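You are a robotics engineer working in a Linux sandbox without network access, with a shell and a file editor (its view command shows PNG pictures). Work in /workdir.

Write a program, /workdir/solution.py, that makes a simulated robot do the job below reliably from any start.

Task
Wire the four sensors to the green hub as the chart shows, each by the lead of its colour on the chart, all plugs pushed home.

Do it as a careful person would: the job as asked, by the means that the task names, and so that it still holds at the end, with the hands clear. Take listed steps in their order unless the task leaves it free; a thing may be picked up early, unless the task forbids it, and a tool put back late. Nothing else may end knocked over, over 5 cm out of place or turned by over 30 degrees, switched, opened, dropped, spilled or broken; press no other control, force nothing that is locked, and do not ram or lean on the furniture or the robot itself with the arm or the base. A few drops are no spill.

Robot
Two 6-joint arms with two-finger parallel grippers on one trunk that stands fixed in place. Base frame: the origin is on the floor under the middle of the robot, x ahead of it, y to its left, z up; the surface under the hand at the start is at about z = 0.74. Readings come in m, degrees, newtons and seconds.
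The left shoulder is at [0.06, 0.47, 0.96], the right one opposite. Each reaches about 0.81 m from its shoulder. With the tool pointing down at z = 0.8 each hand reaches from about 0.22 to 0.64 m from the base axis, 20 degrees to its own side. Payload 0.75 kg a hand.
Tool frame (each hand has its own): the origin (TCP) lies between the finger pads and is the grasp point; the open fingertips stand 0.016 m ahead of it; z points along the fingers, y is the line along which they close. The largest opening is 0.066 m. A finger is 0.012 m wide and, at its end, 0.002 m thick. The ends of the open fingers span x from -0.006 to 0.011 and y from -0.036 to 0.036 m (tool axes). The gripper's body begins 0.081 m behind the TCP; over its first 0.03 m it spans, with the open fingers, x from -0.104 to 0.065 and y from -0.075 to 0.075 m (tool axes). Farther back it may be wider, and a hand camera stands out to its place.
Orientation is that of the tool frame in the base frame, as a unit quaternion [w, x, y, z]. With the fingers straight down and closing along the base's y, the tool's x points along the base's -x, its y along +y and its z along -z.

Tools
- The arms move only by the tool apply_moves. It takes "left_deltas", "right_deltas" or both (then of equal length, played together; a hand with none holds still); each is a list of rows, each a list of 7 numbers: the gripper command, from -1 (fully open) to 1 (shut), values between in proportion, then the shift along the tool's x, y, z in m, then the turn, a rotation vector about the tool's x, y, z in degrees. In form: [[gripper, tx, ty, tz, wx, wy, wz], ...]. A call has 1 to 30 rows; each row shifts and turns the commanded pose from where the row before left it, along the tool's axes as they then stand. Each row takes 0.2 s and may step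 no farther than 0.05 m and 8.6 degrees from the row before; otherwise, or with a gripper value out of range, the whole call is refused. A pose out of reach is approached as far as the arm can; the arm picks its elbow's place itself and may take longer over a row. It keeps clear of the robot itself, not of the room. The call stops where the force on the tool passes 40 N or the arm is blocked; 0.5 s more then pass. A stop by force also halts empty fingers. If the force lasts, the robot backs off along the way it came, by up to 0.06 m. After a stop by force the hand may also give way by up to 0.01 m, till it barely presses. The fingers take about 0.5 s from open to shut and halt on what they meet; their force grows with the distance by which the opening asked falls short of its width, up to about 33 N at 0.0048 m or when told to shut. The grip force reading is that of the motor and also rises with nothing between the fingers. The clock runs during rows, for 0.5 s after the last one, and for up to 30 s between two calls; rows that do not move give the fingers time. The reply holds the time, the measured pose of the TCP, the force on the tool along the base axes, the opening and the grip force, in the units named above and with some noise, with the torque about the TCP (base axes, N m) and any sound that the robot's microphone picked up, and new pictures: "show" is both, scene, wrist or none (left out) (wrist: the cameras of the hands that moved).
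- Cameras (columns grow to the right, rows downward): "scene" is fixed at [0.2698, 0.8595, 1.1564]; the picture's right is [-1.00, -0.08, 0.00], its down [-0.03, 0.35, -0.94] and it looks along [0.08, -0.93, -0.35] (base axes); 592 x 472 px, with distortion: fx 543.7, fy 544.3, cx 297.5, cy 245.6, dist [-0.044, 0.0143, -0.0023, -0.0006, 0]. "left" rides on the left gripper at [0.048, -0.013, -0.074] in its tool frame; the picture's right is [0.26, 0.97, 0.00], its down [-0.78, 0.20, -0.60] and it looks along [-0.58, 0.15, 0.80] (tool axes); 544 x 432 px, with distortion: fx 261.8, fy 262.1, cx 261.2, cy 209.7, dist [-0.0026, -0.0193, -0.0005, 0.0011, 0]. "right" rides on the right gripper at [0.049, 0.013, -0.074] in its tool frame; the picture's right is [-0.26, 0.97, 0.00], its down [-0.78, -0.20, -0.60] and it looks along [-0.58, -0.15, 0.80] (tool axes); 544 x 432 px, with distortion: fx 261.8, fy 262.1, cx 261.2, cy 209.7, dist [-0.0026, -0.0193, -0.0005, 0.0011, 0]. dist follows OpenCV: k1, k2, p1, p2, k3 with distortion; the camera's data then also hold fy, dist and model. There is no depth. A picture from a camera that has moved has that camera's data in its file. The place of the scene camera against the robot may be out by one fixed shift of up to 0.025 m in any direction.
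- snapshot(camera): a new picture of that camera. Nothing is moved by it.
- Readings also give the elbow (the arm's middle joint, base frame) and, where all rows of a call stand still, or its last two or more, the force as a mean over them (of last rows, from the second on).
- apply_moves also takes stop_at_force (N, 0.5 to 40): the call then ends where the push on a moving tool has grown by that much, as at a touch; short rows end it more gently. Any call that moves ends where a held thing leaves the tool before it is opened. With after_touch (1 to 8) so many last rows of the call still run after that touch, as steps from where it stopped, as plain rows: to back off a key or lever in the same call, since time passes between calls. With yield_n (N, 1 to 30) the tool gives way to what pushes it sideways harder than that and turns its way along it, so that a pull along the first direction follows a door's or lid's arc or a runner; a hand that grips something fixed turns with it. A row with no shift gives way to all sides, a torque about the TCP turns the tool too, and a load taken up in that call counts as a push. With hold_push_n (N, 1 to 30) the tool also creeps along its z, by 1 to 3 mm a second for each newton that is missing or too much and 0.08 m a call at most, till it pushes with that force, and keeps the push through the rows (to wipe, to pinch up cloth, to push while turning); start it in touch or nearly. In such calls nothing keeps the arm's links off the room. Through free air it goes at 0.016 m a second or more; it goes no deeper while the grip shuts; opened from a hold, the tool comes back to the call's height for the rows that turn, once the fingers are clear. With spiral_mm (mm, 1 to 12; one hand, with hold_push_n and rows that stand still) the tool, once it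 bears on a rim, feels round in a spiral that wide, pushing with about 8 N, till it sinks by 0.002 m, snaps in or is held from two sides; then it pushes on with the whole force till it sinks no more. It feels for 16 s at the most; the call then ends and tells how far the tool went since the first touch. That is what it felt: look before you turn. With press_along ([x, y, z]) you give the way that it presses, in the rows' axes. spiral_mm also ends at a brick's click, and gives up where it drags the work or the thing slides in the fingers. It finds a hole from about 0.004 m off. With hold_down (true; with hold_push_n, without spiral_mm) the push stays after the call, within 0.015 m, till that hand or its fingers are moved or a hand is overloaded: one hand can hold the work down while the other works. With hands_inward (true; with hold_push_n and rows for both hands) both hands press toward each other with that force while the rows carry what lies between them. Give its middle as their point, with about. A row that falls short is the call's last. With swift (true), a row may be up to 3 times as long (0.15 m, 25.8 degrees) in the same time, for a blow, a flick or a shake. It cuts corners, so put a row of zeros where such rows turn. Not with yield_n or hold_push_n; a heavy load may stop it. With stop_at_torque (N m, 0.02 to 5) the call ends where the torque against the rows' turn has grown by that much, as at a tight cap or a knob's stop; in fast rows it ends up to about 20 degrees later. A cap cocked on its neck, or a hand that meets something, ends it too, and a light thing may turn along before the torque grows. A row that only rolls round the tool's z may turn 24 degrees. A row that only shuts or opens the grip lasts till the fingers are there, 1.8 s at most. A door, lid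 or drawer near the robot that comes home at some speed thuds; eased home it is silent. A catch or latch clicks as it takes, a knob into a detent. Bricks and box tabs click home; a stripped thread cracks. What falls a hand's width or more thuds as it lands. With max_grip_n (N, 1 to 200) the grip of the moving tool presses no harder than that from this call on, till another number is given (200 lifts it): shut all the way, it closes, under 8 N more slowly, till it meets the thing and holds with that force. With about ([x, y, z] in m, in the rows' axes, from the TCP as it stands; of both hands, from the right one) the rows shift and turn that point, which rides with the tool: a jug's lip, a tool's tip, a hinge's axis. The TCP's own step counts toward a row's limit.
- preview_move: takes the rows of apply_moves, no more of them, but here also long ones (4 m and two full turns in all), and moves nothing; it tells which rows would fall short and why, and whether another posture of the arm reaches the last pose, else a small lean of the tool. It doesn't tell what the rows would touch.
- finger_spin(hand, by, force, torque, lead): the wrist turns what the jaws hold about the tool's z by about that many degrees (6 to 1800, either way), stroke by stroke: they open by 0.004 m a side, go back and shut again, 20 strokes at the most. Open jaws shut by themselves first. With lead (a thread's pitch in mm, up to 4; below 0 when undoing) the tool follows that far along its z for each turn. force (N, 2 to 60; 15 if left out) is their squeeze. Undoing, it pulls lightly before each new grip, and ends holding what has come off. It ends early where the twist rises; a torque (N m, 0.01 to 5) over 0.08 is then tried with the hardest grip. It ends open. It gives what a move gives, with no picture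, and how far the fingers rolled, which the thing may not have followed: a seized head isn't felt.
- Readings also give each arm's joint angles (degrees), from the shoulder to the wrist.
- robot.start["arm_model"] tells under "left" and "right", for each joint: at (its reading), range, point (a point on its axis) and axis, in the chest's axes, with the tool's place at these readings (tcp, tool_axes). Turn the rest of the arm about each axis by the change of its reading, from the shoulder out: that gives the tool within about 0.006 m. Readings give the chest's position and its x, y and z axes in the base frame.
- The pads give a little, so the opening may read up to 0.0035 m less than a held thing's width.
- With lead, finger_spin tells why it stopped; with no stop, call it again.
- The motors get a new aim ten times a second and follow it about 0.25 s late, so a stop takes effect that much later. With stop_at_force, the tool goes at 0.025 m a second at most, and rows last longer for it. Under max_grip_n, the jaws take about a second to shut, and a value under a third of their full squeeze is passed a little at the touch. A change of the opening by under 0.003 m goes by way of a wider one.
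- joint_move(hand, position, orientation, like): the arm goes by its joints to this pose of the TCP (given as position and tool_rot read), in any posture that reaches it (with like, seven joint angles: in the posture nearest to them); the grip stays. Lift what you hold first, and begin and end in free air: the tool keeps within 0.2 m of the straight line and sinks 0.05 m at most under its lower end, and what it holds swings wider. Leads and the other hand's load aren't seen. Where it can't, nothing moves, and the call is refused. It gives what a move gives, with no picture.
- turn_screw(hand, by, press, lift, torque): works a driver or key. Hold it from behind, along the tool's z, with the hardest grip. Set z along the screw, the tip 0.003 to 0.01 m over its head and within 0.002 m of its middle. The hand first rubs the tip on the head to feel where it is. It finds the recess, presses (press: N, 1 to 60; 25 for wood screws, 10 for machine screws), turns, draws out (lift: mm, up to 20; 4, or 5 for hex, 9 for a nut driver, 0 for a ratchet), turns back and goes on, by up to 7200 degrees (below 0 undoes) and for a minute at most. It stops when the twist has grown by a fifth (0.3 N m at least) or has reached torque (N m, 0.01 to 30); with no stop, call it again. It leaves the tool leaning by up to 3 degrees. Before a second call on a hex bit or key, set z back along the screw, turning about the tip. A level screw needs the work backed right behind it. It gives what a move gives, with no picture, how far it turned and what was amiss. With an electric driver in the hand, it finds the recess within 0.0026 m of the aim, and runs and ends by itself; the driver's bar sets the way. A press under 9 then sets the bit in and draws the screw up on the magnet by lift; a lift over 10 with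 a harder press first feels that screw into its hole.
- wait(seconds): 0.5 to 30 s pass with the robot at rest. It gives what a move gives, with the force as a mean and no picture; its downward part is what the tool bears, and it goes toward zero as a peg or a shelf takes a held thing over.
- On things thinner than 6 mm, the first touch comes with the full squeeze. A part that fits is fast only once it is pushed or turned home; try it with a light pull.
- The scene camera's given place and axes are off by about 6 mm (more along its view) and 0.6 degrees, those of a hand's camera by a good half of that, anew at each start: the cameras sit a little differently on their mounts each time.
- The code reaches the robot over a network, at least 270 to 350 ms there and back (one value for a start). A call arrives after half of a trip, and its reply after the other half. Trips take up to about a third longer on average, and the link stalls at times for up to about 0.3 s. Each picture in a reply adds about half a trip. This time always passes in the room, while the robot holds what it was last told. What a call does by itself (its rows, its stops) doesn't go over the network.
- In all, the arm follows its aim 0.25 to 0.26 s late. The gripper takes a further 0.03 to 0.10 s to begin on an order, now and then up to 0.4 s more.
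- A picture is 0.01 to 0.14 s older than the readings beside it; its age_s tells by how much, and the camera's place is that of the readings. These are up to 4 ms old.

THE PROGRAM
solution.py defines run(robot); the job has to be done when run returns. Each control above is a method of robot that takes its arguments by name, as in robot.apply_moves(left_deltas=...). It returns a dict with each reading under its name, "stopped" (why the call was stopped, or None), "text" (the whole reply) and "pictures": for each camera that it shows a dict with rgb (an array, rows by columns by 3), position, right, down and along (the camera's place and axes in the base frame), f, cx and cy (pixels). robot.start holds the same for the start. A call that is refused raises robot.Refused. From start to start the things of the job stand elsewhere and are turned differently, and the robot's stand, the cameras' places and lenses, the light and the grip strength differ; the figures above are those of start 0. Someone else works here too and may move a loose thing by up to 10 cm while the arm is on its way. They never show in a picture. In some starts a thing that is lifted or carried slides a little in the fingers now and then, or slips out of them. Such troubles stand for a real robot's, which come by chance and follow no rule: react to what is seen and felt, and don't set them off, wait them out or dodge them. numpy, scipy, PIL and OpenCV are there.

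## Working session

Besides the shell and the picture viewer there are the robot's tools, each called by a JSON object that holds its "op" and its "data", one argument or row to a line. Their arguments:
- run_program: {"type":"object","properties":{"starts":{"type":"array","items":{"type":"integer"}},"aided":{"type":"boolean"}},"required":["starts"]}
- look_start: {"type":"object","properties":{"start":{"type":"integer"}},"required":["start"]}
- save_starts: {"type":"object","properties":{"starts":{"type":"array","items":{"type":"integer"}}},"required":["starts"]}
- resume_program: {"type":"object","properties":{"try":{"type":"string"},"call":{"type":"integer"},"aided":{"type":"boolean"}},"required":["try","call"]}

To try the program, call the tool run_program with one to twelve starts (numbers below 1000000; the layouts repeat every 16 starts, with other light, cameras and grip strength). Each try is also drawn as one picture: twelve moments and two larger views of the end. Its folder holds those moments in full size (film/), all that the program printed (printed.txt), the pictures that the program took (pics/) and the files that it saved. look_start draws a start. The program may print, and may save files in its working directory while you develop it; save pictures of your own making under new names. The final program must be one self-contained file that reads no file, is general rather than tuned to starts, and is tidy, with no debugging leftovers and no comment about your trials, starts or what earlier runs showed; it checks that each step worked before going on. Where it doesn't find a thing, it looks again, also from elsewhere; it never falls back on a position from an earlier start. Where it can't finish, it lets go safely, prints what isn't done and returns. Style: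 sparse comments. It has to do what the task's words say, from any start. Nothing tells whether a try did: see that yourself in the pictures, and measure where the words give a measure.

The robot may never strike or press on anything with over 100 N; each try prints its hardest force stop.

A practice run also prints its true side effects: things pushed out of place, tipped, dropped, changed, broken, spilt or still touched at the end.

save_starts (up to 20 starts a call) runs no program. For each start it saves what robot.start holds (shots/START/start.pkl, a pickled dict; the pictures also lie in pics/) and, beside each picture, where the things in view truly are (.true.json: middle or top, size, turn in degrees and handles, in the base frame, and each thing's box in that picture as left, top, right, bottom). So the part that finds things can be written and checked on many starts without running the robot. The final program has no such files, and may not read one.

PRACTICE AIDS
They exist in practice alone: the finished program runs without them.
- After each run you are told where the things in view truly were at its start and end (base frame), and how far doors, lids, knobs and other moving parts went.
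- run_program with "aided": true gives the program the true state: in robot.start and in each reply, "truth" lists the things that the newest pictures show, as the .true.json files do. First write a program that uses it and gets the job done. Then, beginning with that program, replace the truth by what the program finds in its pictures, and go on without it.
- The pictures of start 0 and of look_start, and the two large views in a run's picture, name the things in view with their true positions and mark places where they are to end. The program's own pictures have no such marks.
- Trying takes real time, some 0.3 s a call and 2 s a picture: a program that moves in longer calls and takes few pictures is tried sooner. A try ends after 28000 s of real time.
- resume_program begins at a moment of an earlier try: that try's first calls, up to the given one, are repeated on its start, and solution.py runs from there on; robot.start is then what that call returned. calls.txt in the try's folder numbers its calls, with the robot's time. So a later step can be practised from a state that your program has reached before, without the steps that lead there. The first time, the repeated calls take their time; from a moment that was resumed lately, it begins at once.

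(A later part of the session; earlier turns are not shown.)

```bash
cd /workdir && cat src/00_head.py src/10_view.py src/20_rail.py src/22_fingers.py
```

```text
from collections import Counter
from contextlib import contextmanager
from dataclasses import dataclass
from functools import cache
from itertools import permutations, product

import cv2
import numpy as np
from scipy.ndimage import map_coordinates
from scipy.optimize import least_squares
from scipy.spatial.transform import Rotation as Rot

EX, EY, EZ = np.eye(3)
TABLE_Z = 0.74


def unit(v):
    return v / (np.linalg.norm(v, axis=-1, keepdims=True) + 1e-12)


def turn(axis, degrees):
    return Rot.from_rotvec(np.asarray(axis) * np.radians(degrees)).as_matrix()


def rotvec(R):
    return Rot.from_matrix(R).as_rotvec()


def frame(R=np.eye(3), p=(0, 0, 0)):
    T = np.eye(4)
    T[:3, :3], T[:3, 3] = R, p
    return T


def inv(T):
    return frame(T[:3, :3].T, -T[:3, :3].T @ T[:3, 3])


def apply(T, P):
    return np.asarray(P) @ T[:3, :3].T + T[:3, 3]


def step(x):
    """The frame of a shift x[:3] and a rotation vector x[3:]."""
    return frame(Rot.from_rotvec(x[3:]).as_matrix(), x[:3])


def gap(A, B):
    """Shift and rotation vector from frame A to frame B, in A's axes."""
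    D = inv(A) @ B
    return np.r_[D[:3, 3], rotvec(D[:3, :3])]


def heading(v):
    return np.degrees(np.arctan2(v[1], v[0]))


def wrap(degrees):
    return (degrees + 180) % 360 - 180


# ---------------------------------------------------------------- pictures

HUES = {'orange': (12, 15), 'yellow': (46, 13), 'green': (142, 22),
        'teal': (183, 15), 'blue': (221, 16), 'pink': (322, 24)}


class View:
    """A picture and its camera. T takes camera axes (right, down, along) to the base frame."""

    def __init__(self, pic):
        rgb = np.asarray(pic['rgb'], np.float32)
        self.h, self.w = rgb.shape[:2]
        axes = np.column_stack([pic['right'], pic['down'], pic['along']])
        self.T = frame(Rot.from_matrix(axes).as_matrix(), pic['position'])
        self.K = np.array([[pic['f'], 0, pic['cx']], [0, pic.get('fy', pic['f']), pic['cy']], [0, 0, 1.0]])
        self.dist = np.array(pic.get('dist', np.zeros(5)), float)
        flat = rgb[::3, ::3].reshape(-1, 3)
        hi, lo = flat.max(1), flat.min(1)
        grey = flat[(hi > 70) & (hi < 245) & (hi - lo < 0.22 * hi)]
        if len(grey) > 200:
            rgb = rgb / np.median(grey / grey.mean(1, keepdims=True), axis=0).astype(np.float32)
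        self.light = np.median(grey[:, 1]) if len(grey) > 200 else 130.0
        self.rgb = cv2.GaussianBlur(rgb, (0, 0), 0.7)
        self.lo, self.hi = self.rgb.min(2), self.rgb.max(2)
        hsv = cv2.cvtColor(self.rgb, cv2.COLOR_RGB2HSV)
        self.hue, self.sat = hsv[..., 0], hsv[..., 1]
        self.masks = {}

    def mask(self, colour):
        """How well each pixel fits a colour, from 0 to 1."""
        if colour not in self.masks:
            if colour == 'black':
                m = ramp(self.hi / np.clip(self.light, 100, 150), 0.66, 0.46) * ramp(self.hi - self.lo, 26, 16)
            elif colour == 'dark':
                ground = cv2.morphologyEx(cv2.GaussianBlur(self.hi, (0, 0), 2), cv2.MORPH_CLOSE, np.ones((91, 91)))
                ground = np.minimum(ground, np.clip(self.light, 100, 150))
                m = ramp((ground - self.hi) / np.maximum(ground - 28, 25), 0.45, 0.8) * ramp(self.hi - self.lo, 26, 16)
            elif colour == 'grey':
                m = ramp(self.hi, 50, 70) * ramp(self.sat, 0.3, 0.2)
            else:
                hue, width = HUES[colour]
                m = (ramp(np.abs(wrap(self.hue - hue)), width + 5, width - 3)
                     * ramp(self.sat, 0.2, 0.36) * ramp(self.hi - self.lo, 12, 24))
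            self.masks[colour] = m.astype(np.float32)
        return self.masks[colour]

    def lead(self, colour):
        """Like mask, but black counts only where it is darker than the ground round it."""
        return self.mask('dark' if colour == 'black' else colour)

    def project(self, P, T=None):
        T = self.T if T is None else T
        C = (np.asarray(P) - T[:3, 3]) @ T[:3, :3]
        z = np.maximum(C[..., 2], 1e-4)
        x, y = np.clip(C[..., 0] / z, -3, 3), np.clip(C[..., 1] / z, -3, 3)
        k1, k2, p1, p2, k3 = self.dist
        r2 = np.minimum(x * x + y * y, 2.2)
        g = 1 + r2 * (k1 + r2 * (k2 + r2 * k3))
        u = x * g + 2 * p1 * x * y + p2 * (r2 + 2 * x * x)
        v = y * g + p1 * (r2 + 2 * y * y) + 2 * p2 * x * y
        return np.stack([self.K[0, 0] * u + self.K[0, 2], self.K[1, 1] * v + self.K[1, 2]], -1)

    def rays(self, uv):
        n = cv2.undistortPoints(np.asarray(uv, float).reshape(-1, 1, 2), self.K, self.dist)[:, 0]
        return np.c_[n, np.ones(len(n))] @ self.T[:3, :3].T

    def on_level(self, uv, z):
        d = self.rays(uv)
        return self.T[:3, 3] + d * ((z - self.T[2, 3]) / np.minimum(d[:, 2], -1e-3))[:, None]

    def inside(self, uv, margin=2):
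        return ((uv >= margin) & (uv <= [self.w - 1 - margin, self.h - 1 - margin])).all(-1)


def ramp(x, zero, one):
    return np.clip((x - zero) / (one - zero), 0, 1)


def sample(image, uv, order=1):
    return map_coordinates(image, [uv[..., 1], uv[..., 0]], order=order, mode='constant')


def cover(image, uv):
    """Blanks the convex patch round these pixels."""
    cv2.fillConvexPoly(image, cv2.convexHull(np.round(np.clip(uv, -2000, 2000)).astype(np.int32)), 0)

# ---------------------------------------------------------------- the rail
# The bench frame lies on the table under the middle of the hub's face: x into the sockets, z up.

SOCKET_Z, TABLE_EDGE = 0.0427, -0.272
PORTS = {1: 0.063, 2: 0.021, 3: -0.021, 4: -0.063}
SENSORS = {'black': 0.255, 'blue': 0.155, 'orange': -0.155, 'grey': -0.255}
HUB_TOP, SENSOR_TOP = 0.0362, 0.0342
BOX_COLOURS = ['green'] + list(SENSORS)
HOLE = -1
# Least and most x, y, z of the hub, the rail's plate, the sensors and their knobs.
RAIL_BOXES = ([(0, 0.055, -0.092, 0.092, 0, 0.079), (-0.012, 0.07, -0.31, 0.31, -0.05, 0.005)]
              + [(0, 0.055, y - 0.028, y + 0.028, 0, 0.077) for y in SENSORS.values()]
              + [(0.015, 0.045, y - 0.015, y + 0.015, 0, 0.094) for y in SENSORS.values()])


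def rail_edges():
    """Points on the edges of labels and socket rings: place, way to the bright side, face normal, box."""
    rows = []

    def label(centre, a, b, half_a, half_b, face, box):
        for u, v, hu, hv in ((a, b, half_a, half_b), (b, a, half_b, half_a)):
            for s in (-1, 1):
                for t in np.linspace(-0.8, 0.8, 10 if hv > 0.02 else 5):
                    rows.append(np.r_[centre + s * hu * u + t * hv * v, -s * u, face, box])

    def ring(y, box):
        for x, radius, s, kind in ((-0.001, 0.0108, -1, box), (-0.001, 0.0081, 1, box), (0, 0.0043, 1, HOLE)):
            for a in np.linspace(0, 2 * np.pi, 16, endpoint=False):
                d = np.cos(a) * EY + np.sin(a) * EZ
                rows.append(np.r_[[x, y, 0] + radius * d, s * d, -EX, kind])

    for y in PORTS.values():
        label(np.array([0, y, 0.0229]), EY, EZ, 0.0092, 0.0082, -EX, 0)
        label(np.array([0.0132, y, HUB_TOP]), EY, EX, 0.0092, 0.0096, EZ, 0)
        ring(y, 0)
    for box, y in enumerate(SENSORS.values(), 1):
        label(np.array([0, y, 0.0219]), EY, EZ, 0.0252, 0.0072, -EX, box)
        label(np.array([0.0133, y, SENSOR_TOP]), EY, EX, 0.0252, 0.0076, EZ, box)
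        ring(y, box)
    rows = np.array(rows)
    return rows[:, :3] + SOCKET_Z * EZ, rows[:, 3:6], rows[:, 6:9], rows[:, 9].astype(int)


EDGE_P, EDGE_N, EDGE_FACE, EDGE_BOX = rail_edges()


def rail_guess(views):
    """Coarse rail frame from the colours of the boxes, searched over the whole bench."""
    boxes = {'green': (0, 0.088), 'blue': (SENSORS['blue'], 0.026), 'orange': (SENSORS['orange'], 0.026)}
    probes = []
    for colour, (y, half) in boxes.items():
        ys = y + np.linspace(-0.85, 0.85, 9 if half > 0.05 else 3) * half
        P = [(x, v, z) for v in ys for x, z in ((0, -0.018), (0, 0.01), (0.002, 0.035), (0.028, 0.036), (0.046, 0.036))]
        P += [(x, y + s * (half + 0.022), z) for s in (-1, 1) for x, z in ((0.01, 0.036), (0.04, 0.036))]
        P += [(x, v, z) for v in ys for x, z in ((-0.012, -0.034), (0.068, 0.036))]
        weight = np.r_[np.ones(5 * len(ys)), np.full(4, -1.0), np.full(2 * len(ys), -1.0)]
        probes.append((colour, np.array(P), weight / np.sqrt(len(ys))))
    maps = [{c: cv2.GaussianBlur(v.mask(c), (0, 0), 2.5) for c in boxes} for v in views]

    def best(xs, ys, yaws):
        grid = np.stack(np.meshgrid(xs, ys, [TABLE_Z + SOCKET_Z]), -1).reshape(-1, 1, 3)
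        found = []
        for yaw in yaws:
            score = sum(sample(m[c], v.project(grid + P @ turn(EZ, yaw).T), 0) @ w
                        for v, m in zip(views, maps) for c, P, w in probes)
            found.append((score.max(), *grid[score.argmax(), 0, :2], yaw))
        return max(found)

    _, x, y, yaw = best(np.arange(0.38, 0.70, 0.012), np.arange(-0.28, 0.28, 0.012), np.arange(-28, 29, 4))
    near = np.linspace(-1, 1, 9)
    _, x, y, yaw = best(x + 0.012 * near, y + 0.012 * near, yaw + 4 * near)
    return frame(turn(EZ, yaw), [x, y, TABLE_Z])


def fit_rail(view, T0, reach=14, wide=False):
    """The camera's pose in the rail frame from the label and ring edges, starting at T0.

    Returns the pose, its information matrix (camera axes) and the edge points that fit; or None.
    """
    C = apply(inv(T0), EDGE_P)
    uv = view.project(EDGE_P, T0)
    facing = -(unit(EDGE_P - T0[:3, 3]) * EDGE_FACE).sum(1)
    seen = (C[:, 2] > 0.03) & view.inside(uv, -reach) & (facing > 0.25) & (facing > 1.5 * C[:, 2])
    seen &= ((EDGE_BOX != HOLE) | (C[:, 2] < 0.22 * facing)) & (wide | (sample(view.clear, uv, 0) > 0))
    if seen.sum() < 20:
        return None
    P, N, F, box, uv = EDGE_P[seen], EDGE_N[seen], EDGE_FACE[seen], EDGE_BOX[seen], uv[seen]
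    n = unit(view.project(P + 1e-4 * np.cross(N, F), T0) - uv) @ [[0, 1], [-1, 0]]
    n *= np.sign(((view.project(P + 1e-4 * N, T0) - uv) * n).sum(1))[:, None]
    level = np.log(view.lo + 25)

    def strength(at, order=1, base=1.0):
        """Contrast across the edge at pixels (point, trial, 2), where its dark side has the box's colour."""
        m = base * n[:, None]
        rise = sample(level, at + m, order) - sample(level, at - m, order)
        for b, colour in enumerate(BOX_COLOURS):
            k = box == b
            rise[k] *= 0.15 + 0.85 * sample(view.mask(colour), at[k] - m[k] - n[k, None], 0)
            rise[k] *= 2.0 if colour == 'grey' else 1
        return rise * view.inside(at, 3)

    shifts = np.stack(np.meshgrid(*[np.arange(-reach, reach + 1, 2.0)] * 2), -1).reshape(-1, 2)
    nearness = 1 - 0.15 * (shifts ** 2).sum(1) / reach ** 2
    middle, trials = uv[view.inside(uv, -reach)].mean(0), []
    for zoom in (0.92, 0.96, 1, 1.04, 1.08) if wide else (0.975, 1, 1.025):
        for roll in (-5, -2.5, 0, 2.5, 5) if wide else (-1.5, 0, 1.5):
            at = middle + zoom * (uv - middle) @ turn(EZ, roll)[:2, :2]
            score = np.clip(strength(at[:, None] + shifts, 0, 1.5) - 0.08, 0, 0.4).sum(0) * nearness
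            trials.append((score.max(), at + shifts[score.argmax()]))

    def refine(at):
        prior = np.r_[[0.012] * 3, [0.05] * 3]
        x = np.zeros(6)
        for span in (4, 3, 3, 2, 1.5, 1.5):
            ts = np.arange(-span, span + 0.01, 0.5)
            g = strength(at[:, None] + n[:, None] * ts[:, None])
            k = np.argmax(np.minimum(g, 0.5) * (1 - 0.4 * (ts / span) ** 2), axis=1)
            e = at + n * ts[k, None]
            fine = np.arange(-1.5, 1.51, 0.25)
            line = e[:, None] + n[:, None] * fine[:, None]
            rise = sample(view.lo, line + 0.8 * n[:, None]) - sample(view.lo, line - 0.8 * n[:, None])
            w = np.maximum(rise - 0.75 * rise.max(1, keepdims=True), 0) + 1e-9
            e = e + n * (w @ fine / w.sum(1))[:, None]
            ok = (g[np.arange(len(k)), k] > 0.12) & (rise[:, 1:-1].max(1) > rise[:, [0, -1]].max(1))
            if ok.sum() < 15:
                return 0, None
            x, info = robust_fit(lambda x: ((view.project(P[ok], T0 @ step(x)) - e[ok]) * n[ok]).sum(1),
                                 x, prior, span / 4)
            at = view.project(P, T0 @ step(x))
        ok &= np.abs(((at - e) * n).sum(1)) < 0.7
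        return ok.sum(), (T0 @ step(x), info, np.flatnonzero(seen)[ok])

    trials.sort(key=lambda t: -t[0])
    return max((refine(at) for _, at in trials[:3 if wide else 2]), key=lambda r: r[0])[1]


def robust_fit(misfit, x, prior, scale, rounds=3):
    """Gauss-Newton on pixel misfits with Cauchy weights and a zero-mean prior. Gives x and its information."""
    for _ in range(rounds):
        r = misfit(x)
        J = np.stack([(misfit(x + d) - r) / 1e-3 for d in np.diag(1e-3 * prior)], 1)
        JW = J.T / (1 + (r / scale) ** 2) / (2 * scale) ** 2
        x = x - prior * np.linalg.solve(JW @ J + np.eye(len(x)), JW @ r + x / prior)
    return x, JW @ J / np.outer(prior, prior)



# ---------------------------------------------------------------- the fingers
# Tool frame points of a finger: x, distance outward from its pad, z.

FINGER_TIP = np.array([(0.0133, 0.0093, -0.005), (0.0093, -0.0002, 0.016), (-0.0009, -0.0003, 0.016),
                       (-0.0163, 0.0036, -0.03)])
FINGER_PARTS = (np.vstack([FINGER_TIP, [(0.018, 0.003, -0.024), (0.018, 0.018, -0.024)]]),
                np.array([(x, y, z) for x, z in ((-0.017, -0.03), (0.018, -0.028), (0.021, -0.045), (-0.022, -0.068),
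                                                 (0.012, -0.068)) for y in (0.004, 0.042)]))


def finger_points(P, side, width):
    return np.asarray(P) * [1, side, 1] + [0, side * width / 2, 0]


def fit_mount(view, mount, width):
    """The camera's true place on the gripper, from the outline of the open fingertips; or None."""
    P, along = [], []
    for side in (-1, 1):
        corners = finger_points(FINGER_TIP, side, width)
        for a, b, count in zip(corners, corners[1:], (12, 6, 16)):
            P += [a + (b - a) * t for t in np.linspace(0.15, 0.85, count)]
            along += [side * unit(b - a)] * count
    P = np.array(P)
    n = unit(view.project(P + 1e-4 * np.array(along), mount) - view.project(P, mount)) @ [[0, 1], [-1, 0]]
    level = np.log(view.hi + 10)
    shifts = np.stack(np.meshgrid(*[np.arange(-0.009, 0.0091, 0.001)] * 3), -1).reshape(-1, 1, 3)
    uv = view.project(P - shifts @ mount[:3, :3].T, mount)
    score = np.clip(sample(level, uv + 2.5 * n, 0) - sample(level, uv - 2.5 * n, 0), 0, 0.7).sum(1)
    x = np.r_[shifts[score.argmax(), 0], 0, 0, 0]
    for span in (4, 3, 2):
        at, ts = view.project(P, mount @ step(x)), np.arange(-span, span + 0.01, 0.25)
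        line = at[:, None] + n[:, None] * ts[:, None]
        rise = sample(view.hi, line + n[:, None]) - sample(view.hi, line - n[:, None])
        w = np.maximum(rise - 0.7 * rise.max(1, keepdims=True), 0) + 1e-9
        e, ok = at + n * (w @ ts / w.sum(1))[:, None], rise.max(1) > 15
        x, _ = robust_fit(lambda x: ((view.project(P, mount @ step(x)) - e) * n).sum(1) * ok,
                          x, np.r_[[0.003] * 3, [0.005] * 3], span / 4)
    ok &= np.abs(((view.project(P, mount @ step(x)) - e) * n).sum(1)) < 1
    return mount @ step(x) if ok.mean() > 0.6 else None


def finger_free(view, mount, width):
    """1 where the fingers don't cover the picture."""
    clear = np.ones((view.h, view.w), np.float32)
    for side in (-1, 1):
        for part in FINGER_PARTS:
            cover(clear, view.project(finger_points(part, side, width), mount))
    return clear
```

```bash
cd /workdir && cat src/25_plug.py src/27_chart.py src/30_arm.py
```

```text
# ---------------------------------------------------------------- plugs
# Plug frame: origin in the middle of the coloured body, x toward the pin. Profiles are (x, radius).

LEADS = ('yellow', 'pink', 'teal', 'black')
RADIUS, TIP, SHOULDER, CABLE = 0.0075, 0.0343, 0.0243, 0.0022
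BODY = ((0.0131, 0.0072), (0.0121, RADIUS), (-0.0114, RADIUS), (-0.0133, 0.0062))
RELIEF = ((-0.0133, 0.005), (-0.0227, 0.0031))
COLLAR = ((SHOULDER, 0.0062), (SHOULDER - 0.001, 0.0072), (0.0133, 0.0072))
PIN = ((TIP, 0.0026), (TIP - 0.0012, 0.0037), (SHOULDER, 0.0037))
# How far a fit may shift and turn a plug that lies on the table.
LYING = (0.004, 0.004, 0.001, 1e-4, 0.03, 0.2)


def others(colour):
    return [lead for lead in LEADS if lead != colour]


def plug_frame(p, axis):
    x = unit(np.asarray(axis, float))
    y = unit(np.cross(EZ, x))
    return frame(np.column_stack([x, y, np.cross(x, y)]), p)


def outline(view, T, profile, spacing=2.5):
    """Points round a part's outline: plug frame places, outward picture normals, and the polygon."""
    a = np.linspace(0, 2 * np.pi, 40, endpoint=False)
    P = np.vstack([np.c_[np.full(len(a), x), r * np.cos(a), r * np.sin(a)] for x, r in profile])
    uv = view.project(apply(T, P)).astype(np.float32)
    k = cv2.convexHull(uv, returnPoints=False)[:, 0]
    k = np.r_[k, k[0]]
    sides = np.diff(uv[k], axis=0)
    run = np.r_[0, np.cumsum(np.linalg.norm(sides, axis=1) + 1e-6)]
    s = np.arange(0, run[-1], max(spacing, run[-1] / 90))
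    i = np.searchsorted(run, s, side='right') - 1
    t = ((s - run[i]) / (run[i + 1] - run[i]))[:, None]
    n = unit(sides[i] @ [[0, -1], [1, 0]])
    n *= np.sign(((uv[k[i]] - uv.mean(0)) * n).sum(1))[:, None]
    return P[k[i]] * (1 - t) + P[k[i + 1]] * t, n, uv[k]


def within(polygon, uv, margin=0.0):
    return np.array([cv2.pointPolygonTest(polygon, (float(u), float(v)), True) > -margin for u, v in uv], bool)


def fit_plug(view, colour, T0, spread, held=False, spans=(5, 3, 2, 2)):
    """Refines a plug's frame from its coloured outline. Gives it and the share of the outline that fits."""
    if colour == 'black':
        tint, fine = -0.8 * np.log(view.hi + 15), -view.hi
    else:
        fine = (view.hi - view.lo) * ramp(np.abs(wrap(view.hue - HUES[colour][0])), 40, 20)
        tint = np.sqrt(fine + 10) / 10
    T, x = T0, np.zeros(7)
    for span in spans:
        (Pb, nb, body), (Pr, nr, relief) = outline(view, T, BODY), outline(view, T, RELIEF)
        kb = ~within(relief, view.project(apply(T, Pb)), 1) & ~(held & (np.abs(Pb[:, 0]) < 0.009))
        kr = ~within(body, view.project(apply(T, Pr)), 1) & (Pr[:, 0] > -0.022)
        P, n = np.vstack([Pb[kb], Pr[kr]]), np.vstack([nb[kb], nr[kr]])
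        at = view.project(apply(T, P))
        ts = np.arange(-span, span + 0.01, 0.25)
        line = at[:, None] + n[:, None] * ts[:, None]
        g, drop = (sample(image, line - n[:, None]) - sample(image, line + n[:, None]) for image in (tint, fine))
        g *= ramp(sample(view.mask(colour), line - 2.5 * n[:, None]), 0, 0.4)
        if not held:
            g *= sample(view.clear, line, 0)
        k = np.argmax(g * (1 - 0.3 * (ts / span) ** 2), axis=1)
        drop *= np.abs(ts - ts[k, None]) < 1.6
        w = np.maximum(drop - 0.75 * drop.max(1, keepdims=True), 0) + 1e-9
        ok, e = g[np.arange(len(k)), k] > 0.1, at + n * (w @ ts / w.sum(1))[:, None]
        if ok.sum() < 8:
            return T0, 0.0
        # x[6]: light and blur make an outline seem to swell or shrink all round
        x, _ = robust_fit(lambda x: ((view.project(apply(T0 @ step(x[:6]), P[ok])) - e[ok]) * n[ok]).sum(1) + x[6],
                          x, np.r_[spread, 0.3], span / 3)
        T = T0 @ step(x[:6])
    miss = np.abs(((view.project(apply(T, P)) - e) * n).sum(1) + x[6])
    return T, float(np.mean(ok & (miss < 1.3)))


def plug_seeds(view, paint, allowed):
    """Table places where a patch of paint is about as thick as a plug."""
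    patches, peaks = (paint * view.clear > 0.5).astype(np.uint8), []
    for gleam in (3, 15):
        whole = cv2.morphologyEx(patches, cv2.MORPH_CLOSE, cv2.getStructuringElement(cv2.MORPH_ELLIPSE, (gleam, gleam)))
        thick = cv2.distanceTransform(whole, cv2.DIST_L2, 5)
        rows, cols = np.nonzero((thick >= max(2.5, gleam / 2)) & (thick >= cv2.dilate(thick, np.ones((5, 5)))))
        peaks += list(np.c_[cols, rows, thick[rows, cols]])
    if not peaks:
        return []
    spots = view.on_level(np.array(peaks)[:, :2], RADIUS)
    size = np.array(peaks)[:, 2] * apply(inv(view.T), spots)[:, 2] / view.K[0, 0]
    keep = (size > 0.0036) & (size < 0.017) & allowed(spots)
    seeds = []
    for p in spots[keep][np.argsort(np.abs(size[keep] - RADIUS))]:
        if all(np.linalg.norm(p - s) > 0.007 for s in seeds):
            seeds.append(p)
    return seeds[:40]


# Probes round a plug: x, y, weight, and which way the body's near or far end hides them.
PROBES = np.array([(x, y, 1.0 if y else 0.5, 0) for x in (-0.01, -0.004, 0.004, 0.01) for y in (-0.0055, 0, 0.0055)]
                  + [(x, 0, 1.2, -1) for x in (-0.016, -0.02, -0.026)]
                  + [(0.018, y, -1.5, 1) for y in (-0.004, 0, 0.004)] + [(0.025, 0, -1.5, 1)]
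                  + [(x, y, -0.6, 0) for x in (-0.008, 0, 0.008) for y in (-0.0105, 0.0105)]
                  + [(-0.021, y, -0.8, -1) for y in (-0.007, 0.007)])


def find_plugs(view, colour, allowed):
    """Plugs of a colour that lie on the table where allowed(points) holds: a list of (score, frame)."""
    paint = view.lead(colour)
    smooth = cv2.GaussianBlur(paint * view.clear, (0, 0), 0.8)
    yaws = np.radians(np.arange(0, 360, 10))
    axis = np.c_[np.cos(yaws), np.sin(yaws), 0 * yaws][:, None]
    along, across = (g.reshape(-1, 1) for g in np.meshgrid(np.arange(-9, 10, 3) / 1000, np.arange(-4.5, 5, 1.5) / 1000))
    shifts = along * axis + across * np.cross(EZ, axis)
    x, y, weight, end = PROBES.T
    found = []
    for seed in plug_seeds(view, paint, allowed):
        sight = unit(seed - view.T[:3, 3])
        lean = np.minimum(np.abs(axis @ sight), 0.9)
        probes = (x + end * RADIUS * lean / np.sqrt(1 - lean ** 2))[..., None] * axis + y[:, None] * unit(np.cross(axis, sight))
        uv = view.project(seed + shifts[:, :, None] + probes[:, None])
        scores = sample(smooth, uv, 0) @ weight / weight[weight > 0].sum()
        i, k = np.unravel_index(scores.argmax(), scores.shape)
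        if scores[i, k] < 0.4:
            continue
        T, share = fit_plug(view, colour, plug_frame(seed + shifts[i, k], axis[i, 0]), LYING)
        metal = apply(T, [(x, y, z) for x in (0.017, 0.021) for y, z in ((-0.004, 0.005), (0, 0.006), (0.004, 0.005))])
        if share > 0.35 and sample(view.clear * (1 - smooth), view.project(metal), 0).mean() > 0.4:
            found.append((scores[i, k] + share, T))
    plugs = []
    for score, T in sorted(found, key=lambda f: -f[0]):
        if all(np.linalg.norm(T[:3, 3] - U[:3, 3]) > 0.0125 for _, U in plugs):
            plugs.append((score, T))
    return plugs


def hide_plug(view, T):
    """Takes a plug's silhouette out of the picture's clear part."""
    if apply(inv(view.T), T[:3, 3])[2] > 0.05:
        cover(view.clear, outline(view, T, ((TIP + 0.001, 0.005), (SHOULDER, 0.009), (-0.014, 0.009), (-0.025, 0.005)))[2])


def overlaid(view, colour, T):
    """The share of a plug's body that the cables of other leads hide."""
    uv = view.project(apply(T, [(x, y, 0.003) for x in np.linspace(-0.006, 0.011, 12) for y in np.linspace(-0.005, 0.005, 7)]))
    masks = [view.lead(c) * (view.clear * (view.sat < 0.3) if c == 'black' else 1) for c in others(colour)]
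    return sample(np.max(masks, 0), uv).mean()


def pinched(view, tool):
    """The leads whose cables come out from between the shut fingers."""
    lines = [[(x0 + x, y + slope * x, z) for x in np.linspace(0, reach, 5)]
             for z in np.arange(0.016, -0.025, -0.002) for y in (-0.002, 0, 0.002) for slope in (-0.3, 0, 0.3)
             for x0, reach in [(0.012, 0.012) if z > 0.009 else (0.012 - z / 6, 0.006)]]
    uv = view.project(apply(tool, lines))
    masks = {lead: view.lead(lead) * (view.clear * view.mask(lead) if lead == 'black' else 1) for lead in LEADS}
    return [lead for lead in LEADS if sample(masks[lead], uv).mean(1).max() > 0.7]


# ---------------------------------------------------------------- the chart
# Each row shows a tag in the sensor's colour, a line in the lead's colour and the port's digit on a green square.

DIGITS = {1: [[(8, 6), (12, 4), (12, 20)], [(7, 20), (17, 20)]],
          2: [[(7, 6), (11, 4), (15, 5), (17, 8), (15, 12), (7, 20), (17, 20)]],
          3: [[(7, 5), (12, 4), (16, 6), (16, 9), (11, 12), (16, 14), (17, 17), (13, 20), (7, 19)]],
          4: [[(15, 20), (15, 4), (13, 4), (6, 15), (18, 15)]]}


def digit_likeness(ink):
    """How like each of the digits a patch of ink is."""
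    def pattern(image):
        rows, cols = np.nonzero(image > 0.5)
        box = cv2.resize(image[rows.min():rows.max() + 1, cols.min():cols.max() + 1], (14, 20), interpolation=cv2.INTER_AREA)
        box = cv2.GaussianBlur(box, (0, 0), 0.8)
        return unit((box - box.mean()).ravel())

    drawn = (cv2.polylines(np.zeros((100, 100), np.float32), [4 * np.array(s) for s in strokes], False, 1, 14)
             for strokes in DIGITS.values())
    return np.array([pattern(image) @ pattern(ink) for image in drawn])


class Chart:
    """Gathers from any number of pictures which sensor and which port each lead's line joins."""

    # The leaning plane behind the rail, in mm cells, upright as a reader sees it.
    UP, ACROSS = np.mgrid[0.33:0:-0.001, 0.48:-0.48:-0.001]
    PLANE = np.dstack([0.15 + 0.5 * UP, ACROSS, 0.866 * UP])

    def __init__(self):
        self.sensors, self.ports = np.zeros((4, 4)), np.zeros((4, 4))

    def note(self, view):
        uv = view.project(self.PLANE).astype(np.float32)

        def flat(image):
            return cv2.remap(image, uv, None, cv2.INTER_LINEAR)

        clear = view.clear.copy()
        for box in RAIL_BOXES:
            cover(clear, view.project(np.stack(np.meshgrid(*np.reshape(box, (3, 2))), -1).reshape(-1, 3)))
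        clear = flat(clear) > 0.99
        if clear.mean() < 0.1:
            return
        white = flat(view.lo) / np.percentile(flat(view.lo)[clear], 97)
        paper = ramp(white, 0.65, 0.8) * clear
        inks = {colour: flat(view.mask(colour)) * clear for colour in HUES}
        neutral = ramp(flat(view.sat), 0.3, 0.2) * (white < 0.8) * clear
        for i, lead in enumerate(LEADS):
            line = self.find_line(neutral * ramp(white, 0.7, 0.5) if lead == 'black' else inks[lead], paper)
            if line is None:
                continue
            left, right, way = line
            tag = left + np.stack(np.meshgrid(np.arange(-45, -5), np.arange(-12, 13)), -1) @ [way, (0, 1)]
            dark = ramp(np.percentile(sample(white, tag), 20), 0.5, 0.4)
            tags = {'black': neutral * dark, 'grey': neutral * (1 - dark), **inks}
            shares = np.array([sample(tags[colour], tag).mean() for colour in SENSORS])
            if sample(clear * 1.0, tag).mean() > 0.95 and shares.max() > 0.4:
                self.sensors[i] += shares
            digit = self.cut_digit(inks['green'], white, clear, right + 20 * way)
            if digit is not None and (likeness := digit_likeness(digit)).max() > 0.5:
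                self.ports[i] += likeness

    @staticmethod
    def find_line(ink, paper):
        """The two ends and the direction of a thin, nearly level line of this ink on paper; or None."""
        thin = (ink * np.roll(paper, 7, 0) * np.roll(paper, -7, 0)).astype(np.float32)
        found = []
        for slope in np.linspace(-0.24, 0.24, 17):
            kernel = cv2.line(np.zeros((31, 121), np.float32), (0, 15 - round(60 * slope)), (120, 15 + round(60 * slope)), 1, 2)
            _, score, _, at = cv2.minMaxLoc(cv2.filter2D(thin, -1, kernel / kernel.sum()))
            found.append((score, at, slope))
        score, at, slope = max(found)
        if score < 0.4:
            return None
        way, ends = np.array([1, slope]), []
        for side in (-1, 1):
            p, across = np.array(at, float), np.outer(np.arange(-3, 4), (0, 1))
            while (w := sample(ink, p + 2 * side * way + across)).max() > 0.3 and sample(paper, p[None] + (0, 8))[0] > 0.3:
                p += 2 * side * way + 0.3 * w @ across / w.sum()
            ends.append(p)
        return *ends, unit(ends[1] - ends[0])

    @staticmethod
    def cut_digit(green, white, clear, near):
        """The white ink on the green square at this place, if all of it shows."""
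        squares = cv2.morphologyEx((green > 0.5).astype(np.uint8), cv2.MORPH_CLOSE, np.ones((1, 37)))
        for hull in map(cv2.convexHull, cv2.findContours(squares, cv2.RETR_EXTERNAL, cv2.CHAIN_APPROX_SIMPLE)[0]):
            if 600 < cv2.contourArea(hull) < 4000 and within(hull, [near])[0]:
                square = cv2.fillConvexPoly(np.zeros(green.shape, np.uint8), hull, 1)
                ink = (ramp(white, 0.45, 0.8) * cv2.erode(square, np.ones((5, 5)))).astype(np.float32)
                if (ink > 0.5).sum() > 80 and clear[cv2.dilate((ink > 0.5).astype(np.uint8), np.ones((9, 9))) > 0].all():
                    return ink
        return None

    def wiring(self):
        """The lead for each socket, by the socket's y; None while any row is in doubt."""
        wanted = {}
        for votes, sockets in ((self.sensors, SENSORS), (self.ports, PORTS)):
            (second, _), (first, order) = sorted((votes[range(4), p].sum(), p) for p in permutations(range(4)))[-2:]
            if first - second < 0.35:
                return None
            wanted.update({list(sockets.values())[k]: lead for k, lead in zip(order, LEADS)})
        return wanted

# ---------------------------------------------------------------- the arms

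DOWN = np.diag([-1.0, 1, -1])
OPEN = 0.066
TRAVEL_Z, TRAVEL_X = 0.08, -0.075


def pose(p, yaw=0.0, pitch=0.0, roll=0.0):
    """Tool frame: fingers down, camera behind; pitch tips the fingers ahead, roll leans the wrist to the left."""
    return frame(turn(EZ, yaw) @ turn(EX, -roll) @ turn(EY, -pitch) @ DOWN, p)


class Arm:
    """Kinematics and commands of one arm, in the base frame as its motors read it."""

    def __init__(self, robot, side):
        self.robot, self.side, self.sign = robot, side, 1 if side == 'left' else -1
        start = robot.start
        model = start['arm_model'][side]
        self.used = [i for i, a in enumerate(model['axis']) if np.linalg.norm(a) > 0.5]
        chest = frame(np.array(start['chest axes']).T, start['chest position'])
        self.at = np.array(model['at'])[self.used]
        self.low, self.high = np.array(model['range'])[self.used].T
        self.axes = unit(np.array(model['axis'])[self.used] @ chest[:3, :3].T)
        self.points = apply(chest, np.array(model['point'])[self.used])
        self.home = chest @ frame(Rot.from_matrix(np.array(model['tool_axes']).T).as_matrix(), model['tcp'])
        self.cross = np.array([np.cross(np.eye(3), a) for a in self.axes])
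        self.heard = ''
        self.read(start)
        self.cmd = self.q.copy()
        self.opening = self.width
        self.mount = inv(self.chain(self.q)[0]) @ View(start['pictures'][side]).T

    def chain(self, q):
        """Tool frame, joint axes and points on them at joint angles q."""
        a = np.radians(q - self.at)[:, None, None]
        turns = np.eye(3) + np.sin(a) * self.cross + (1 - np.cos(a)) * self.cross @ self.cross
        R, t, axes, points = np.eye(3), np.zeros(3), np.empty((6, 3)), np.empty((6, 3))
        for i, (o, M) in enumerate(zip(self.points, turns)):
            axes[i], points[i] = R @ self.axes[i], R @ o + t
            t, R = t + R @ (o - M @ o), R @ M
        return frame(R, t) @ self.home, axes, points

    def solve(self, goal, q, model=None):
        """Joint angles near q that put the tool at goal, or None."""
        q = np.array(q, float)
        for _ in range(30):
            T, axes, points = (model or self.chain)(q)
            e = np.r_[goal[:3, 3] - T[:3, 3], 0.2 * rotvec(goal[:3, :3] @ T[:3, :3].T)]
            if np.abs(e).max() < 2e-5:
                return q
            J = np.vstack([np.cross(axes, T[:3, 3] - points).T, 0.2 * axes.T])
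            d = np.degrees(np.linalg.solve(J.T @ J + 1e-6 * np.eye(6), J.T @ e))
            q = np.clip(q + d * min(1, 25 / np.abs(d).max()), self.low, self.high)
        return None

    def read(self, reply):
        s = self.side
        w, x, y, z = reply[s + '_tool_rot']
        T = frame(Rot.from_quat([x, y, z, w]).as_matrix(), reply[s + '_position'])
        coarse = np.array(reply[s + '_joint angles'])[self.used]
        fine = self.solve(T, coarse)
        self.q = coarse if fine is None or np.abs(fine - coarse).max() > 1 else fine
        self.force = np.array(reply[s + '_wrist_force'])
        self.width = reply[s + '_grip_width']
        self.reply = reply
        self.heard += str(reply.get('heard', ''))

    def drive(self, path=(), hold=1, ease=True, **options):
        """Sends the commanded joints through the given angles. False if the robot stopped short."""
        qs = [self.cmd]
        for q in path:
            qs += list(np.linspace(qs[-1], q, int(np.abs(q - qs[-1]).max() / 4) + 2)[1:])
        Ts = [self.chain(q)[0] for q in qs]
        gaps = np.reshape([gap(A, B) for A, B in zip(Ts, Ts[1:])], (-1, 2, 3))
        run = np.r_[0, np.cumsum((np.linalg.norm(gaps, axis=2) / [0.04, 0.12]).max(1) + 1e-6)]
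        # Slowing to the end keeps the joints from coasting past their usual lag.
        marks, stride = [run[-1]], 0.025 if ease else 0.2
        while marks[0] > 1.3 * stride:
            marks.insert(0, marks[0] - min(stride, max(0.3, 0.55 * marks[0])))
            stride = min(2.2 * stride, 0.9) if ease else stride
        grip, rows, T0 = float(np.clip(1 - 2 * self.opening / OPEN, -1, 1)), [], Ts[0]
        for mark in marks if path else ():
            T = self.chain(np.array([np.interp(mark, run, column) for column in np.transpose(qs)]))[0]
            d, T0 = gap(T0, T), T
            rows.append([grip, *map(float, d[:3]), *map(float, np.degrees(d[3:]))])
        rows += [[grip, 0, 0, 0, 0, 0, 0]] * hold
        for i in range(0, len(rows), 30):
            last = options if i + 30 >= len(rows) else {}
            self.read(self.robot.apply_moves(**{self.side + '_deltas': rows[i:i + 30]}, **last))
            if self.reply['stopped'] or 'out of reach' in self.reply['text']:
                self.cmd = self.q.copy()
                return False
        self.cmd = qs[-1]
        return True
```

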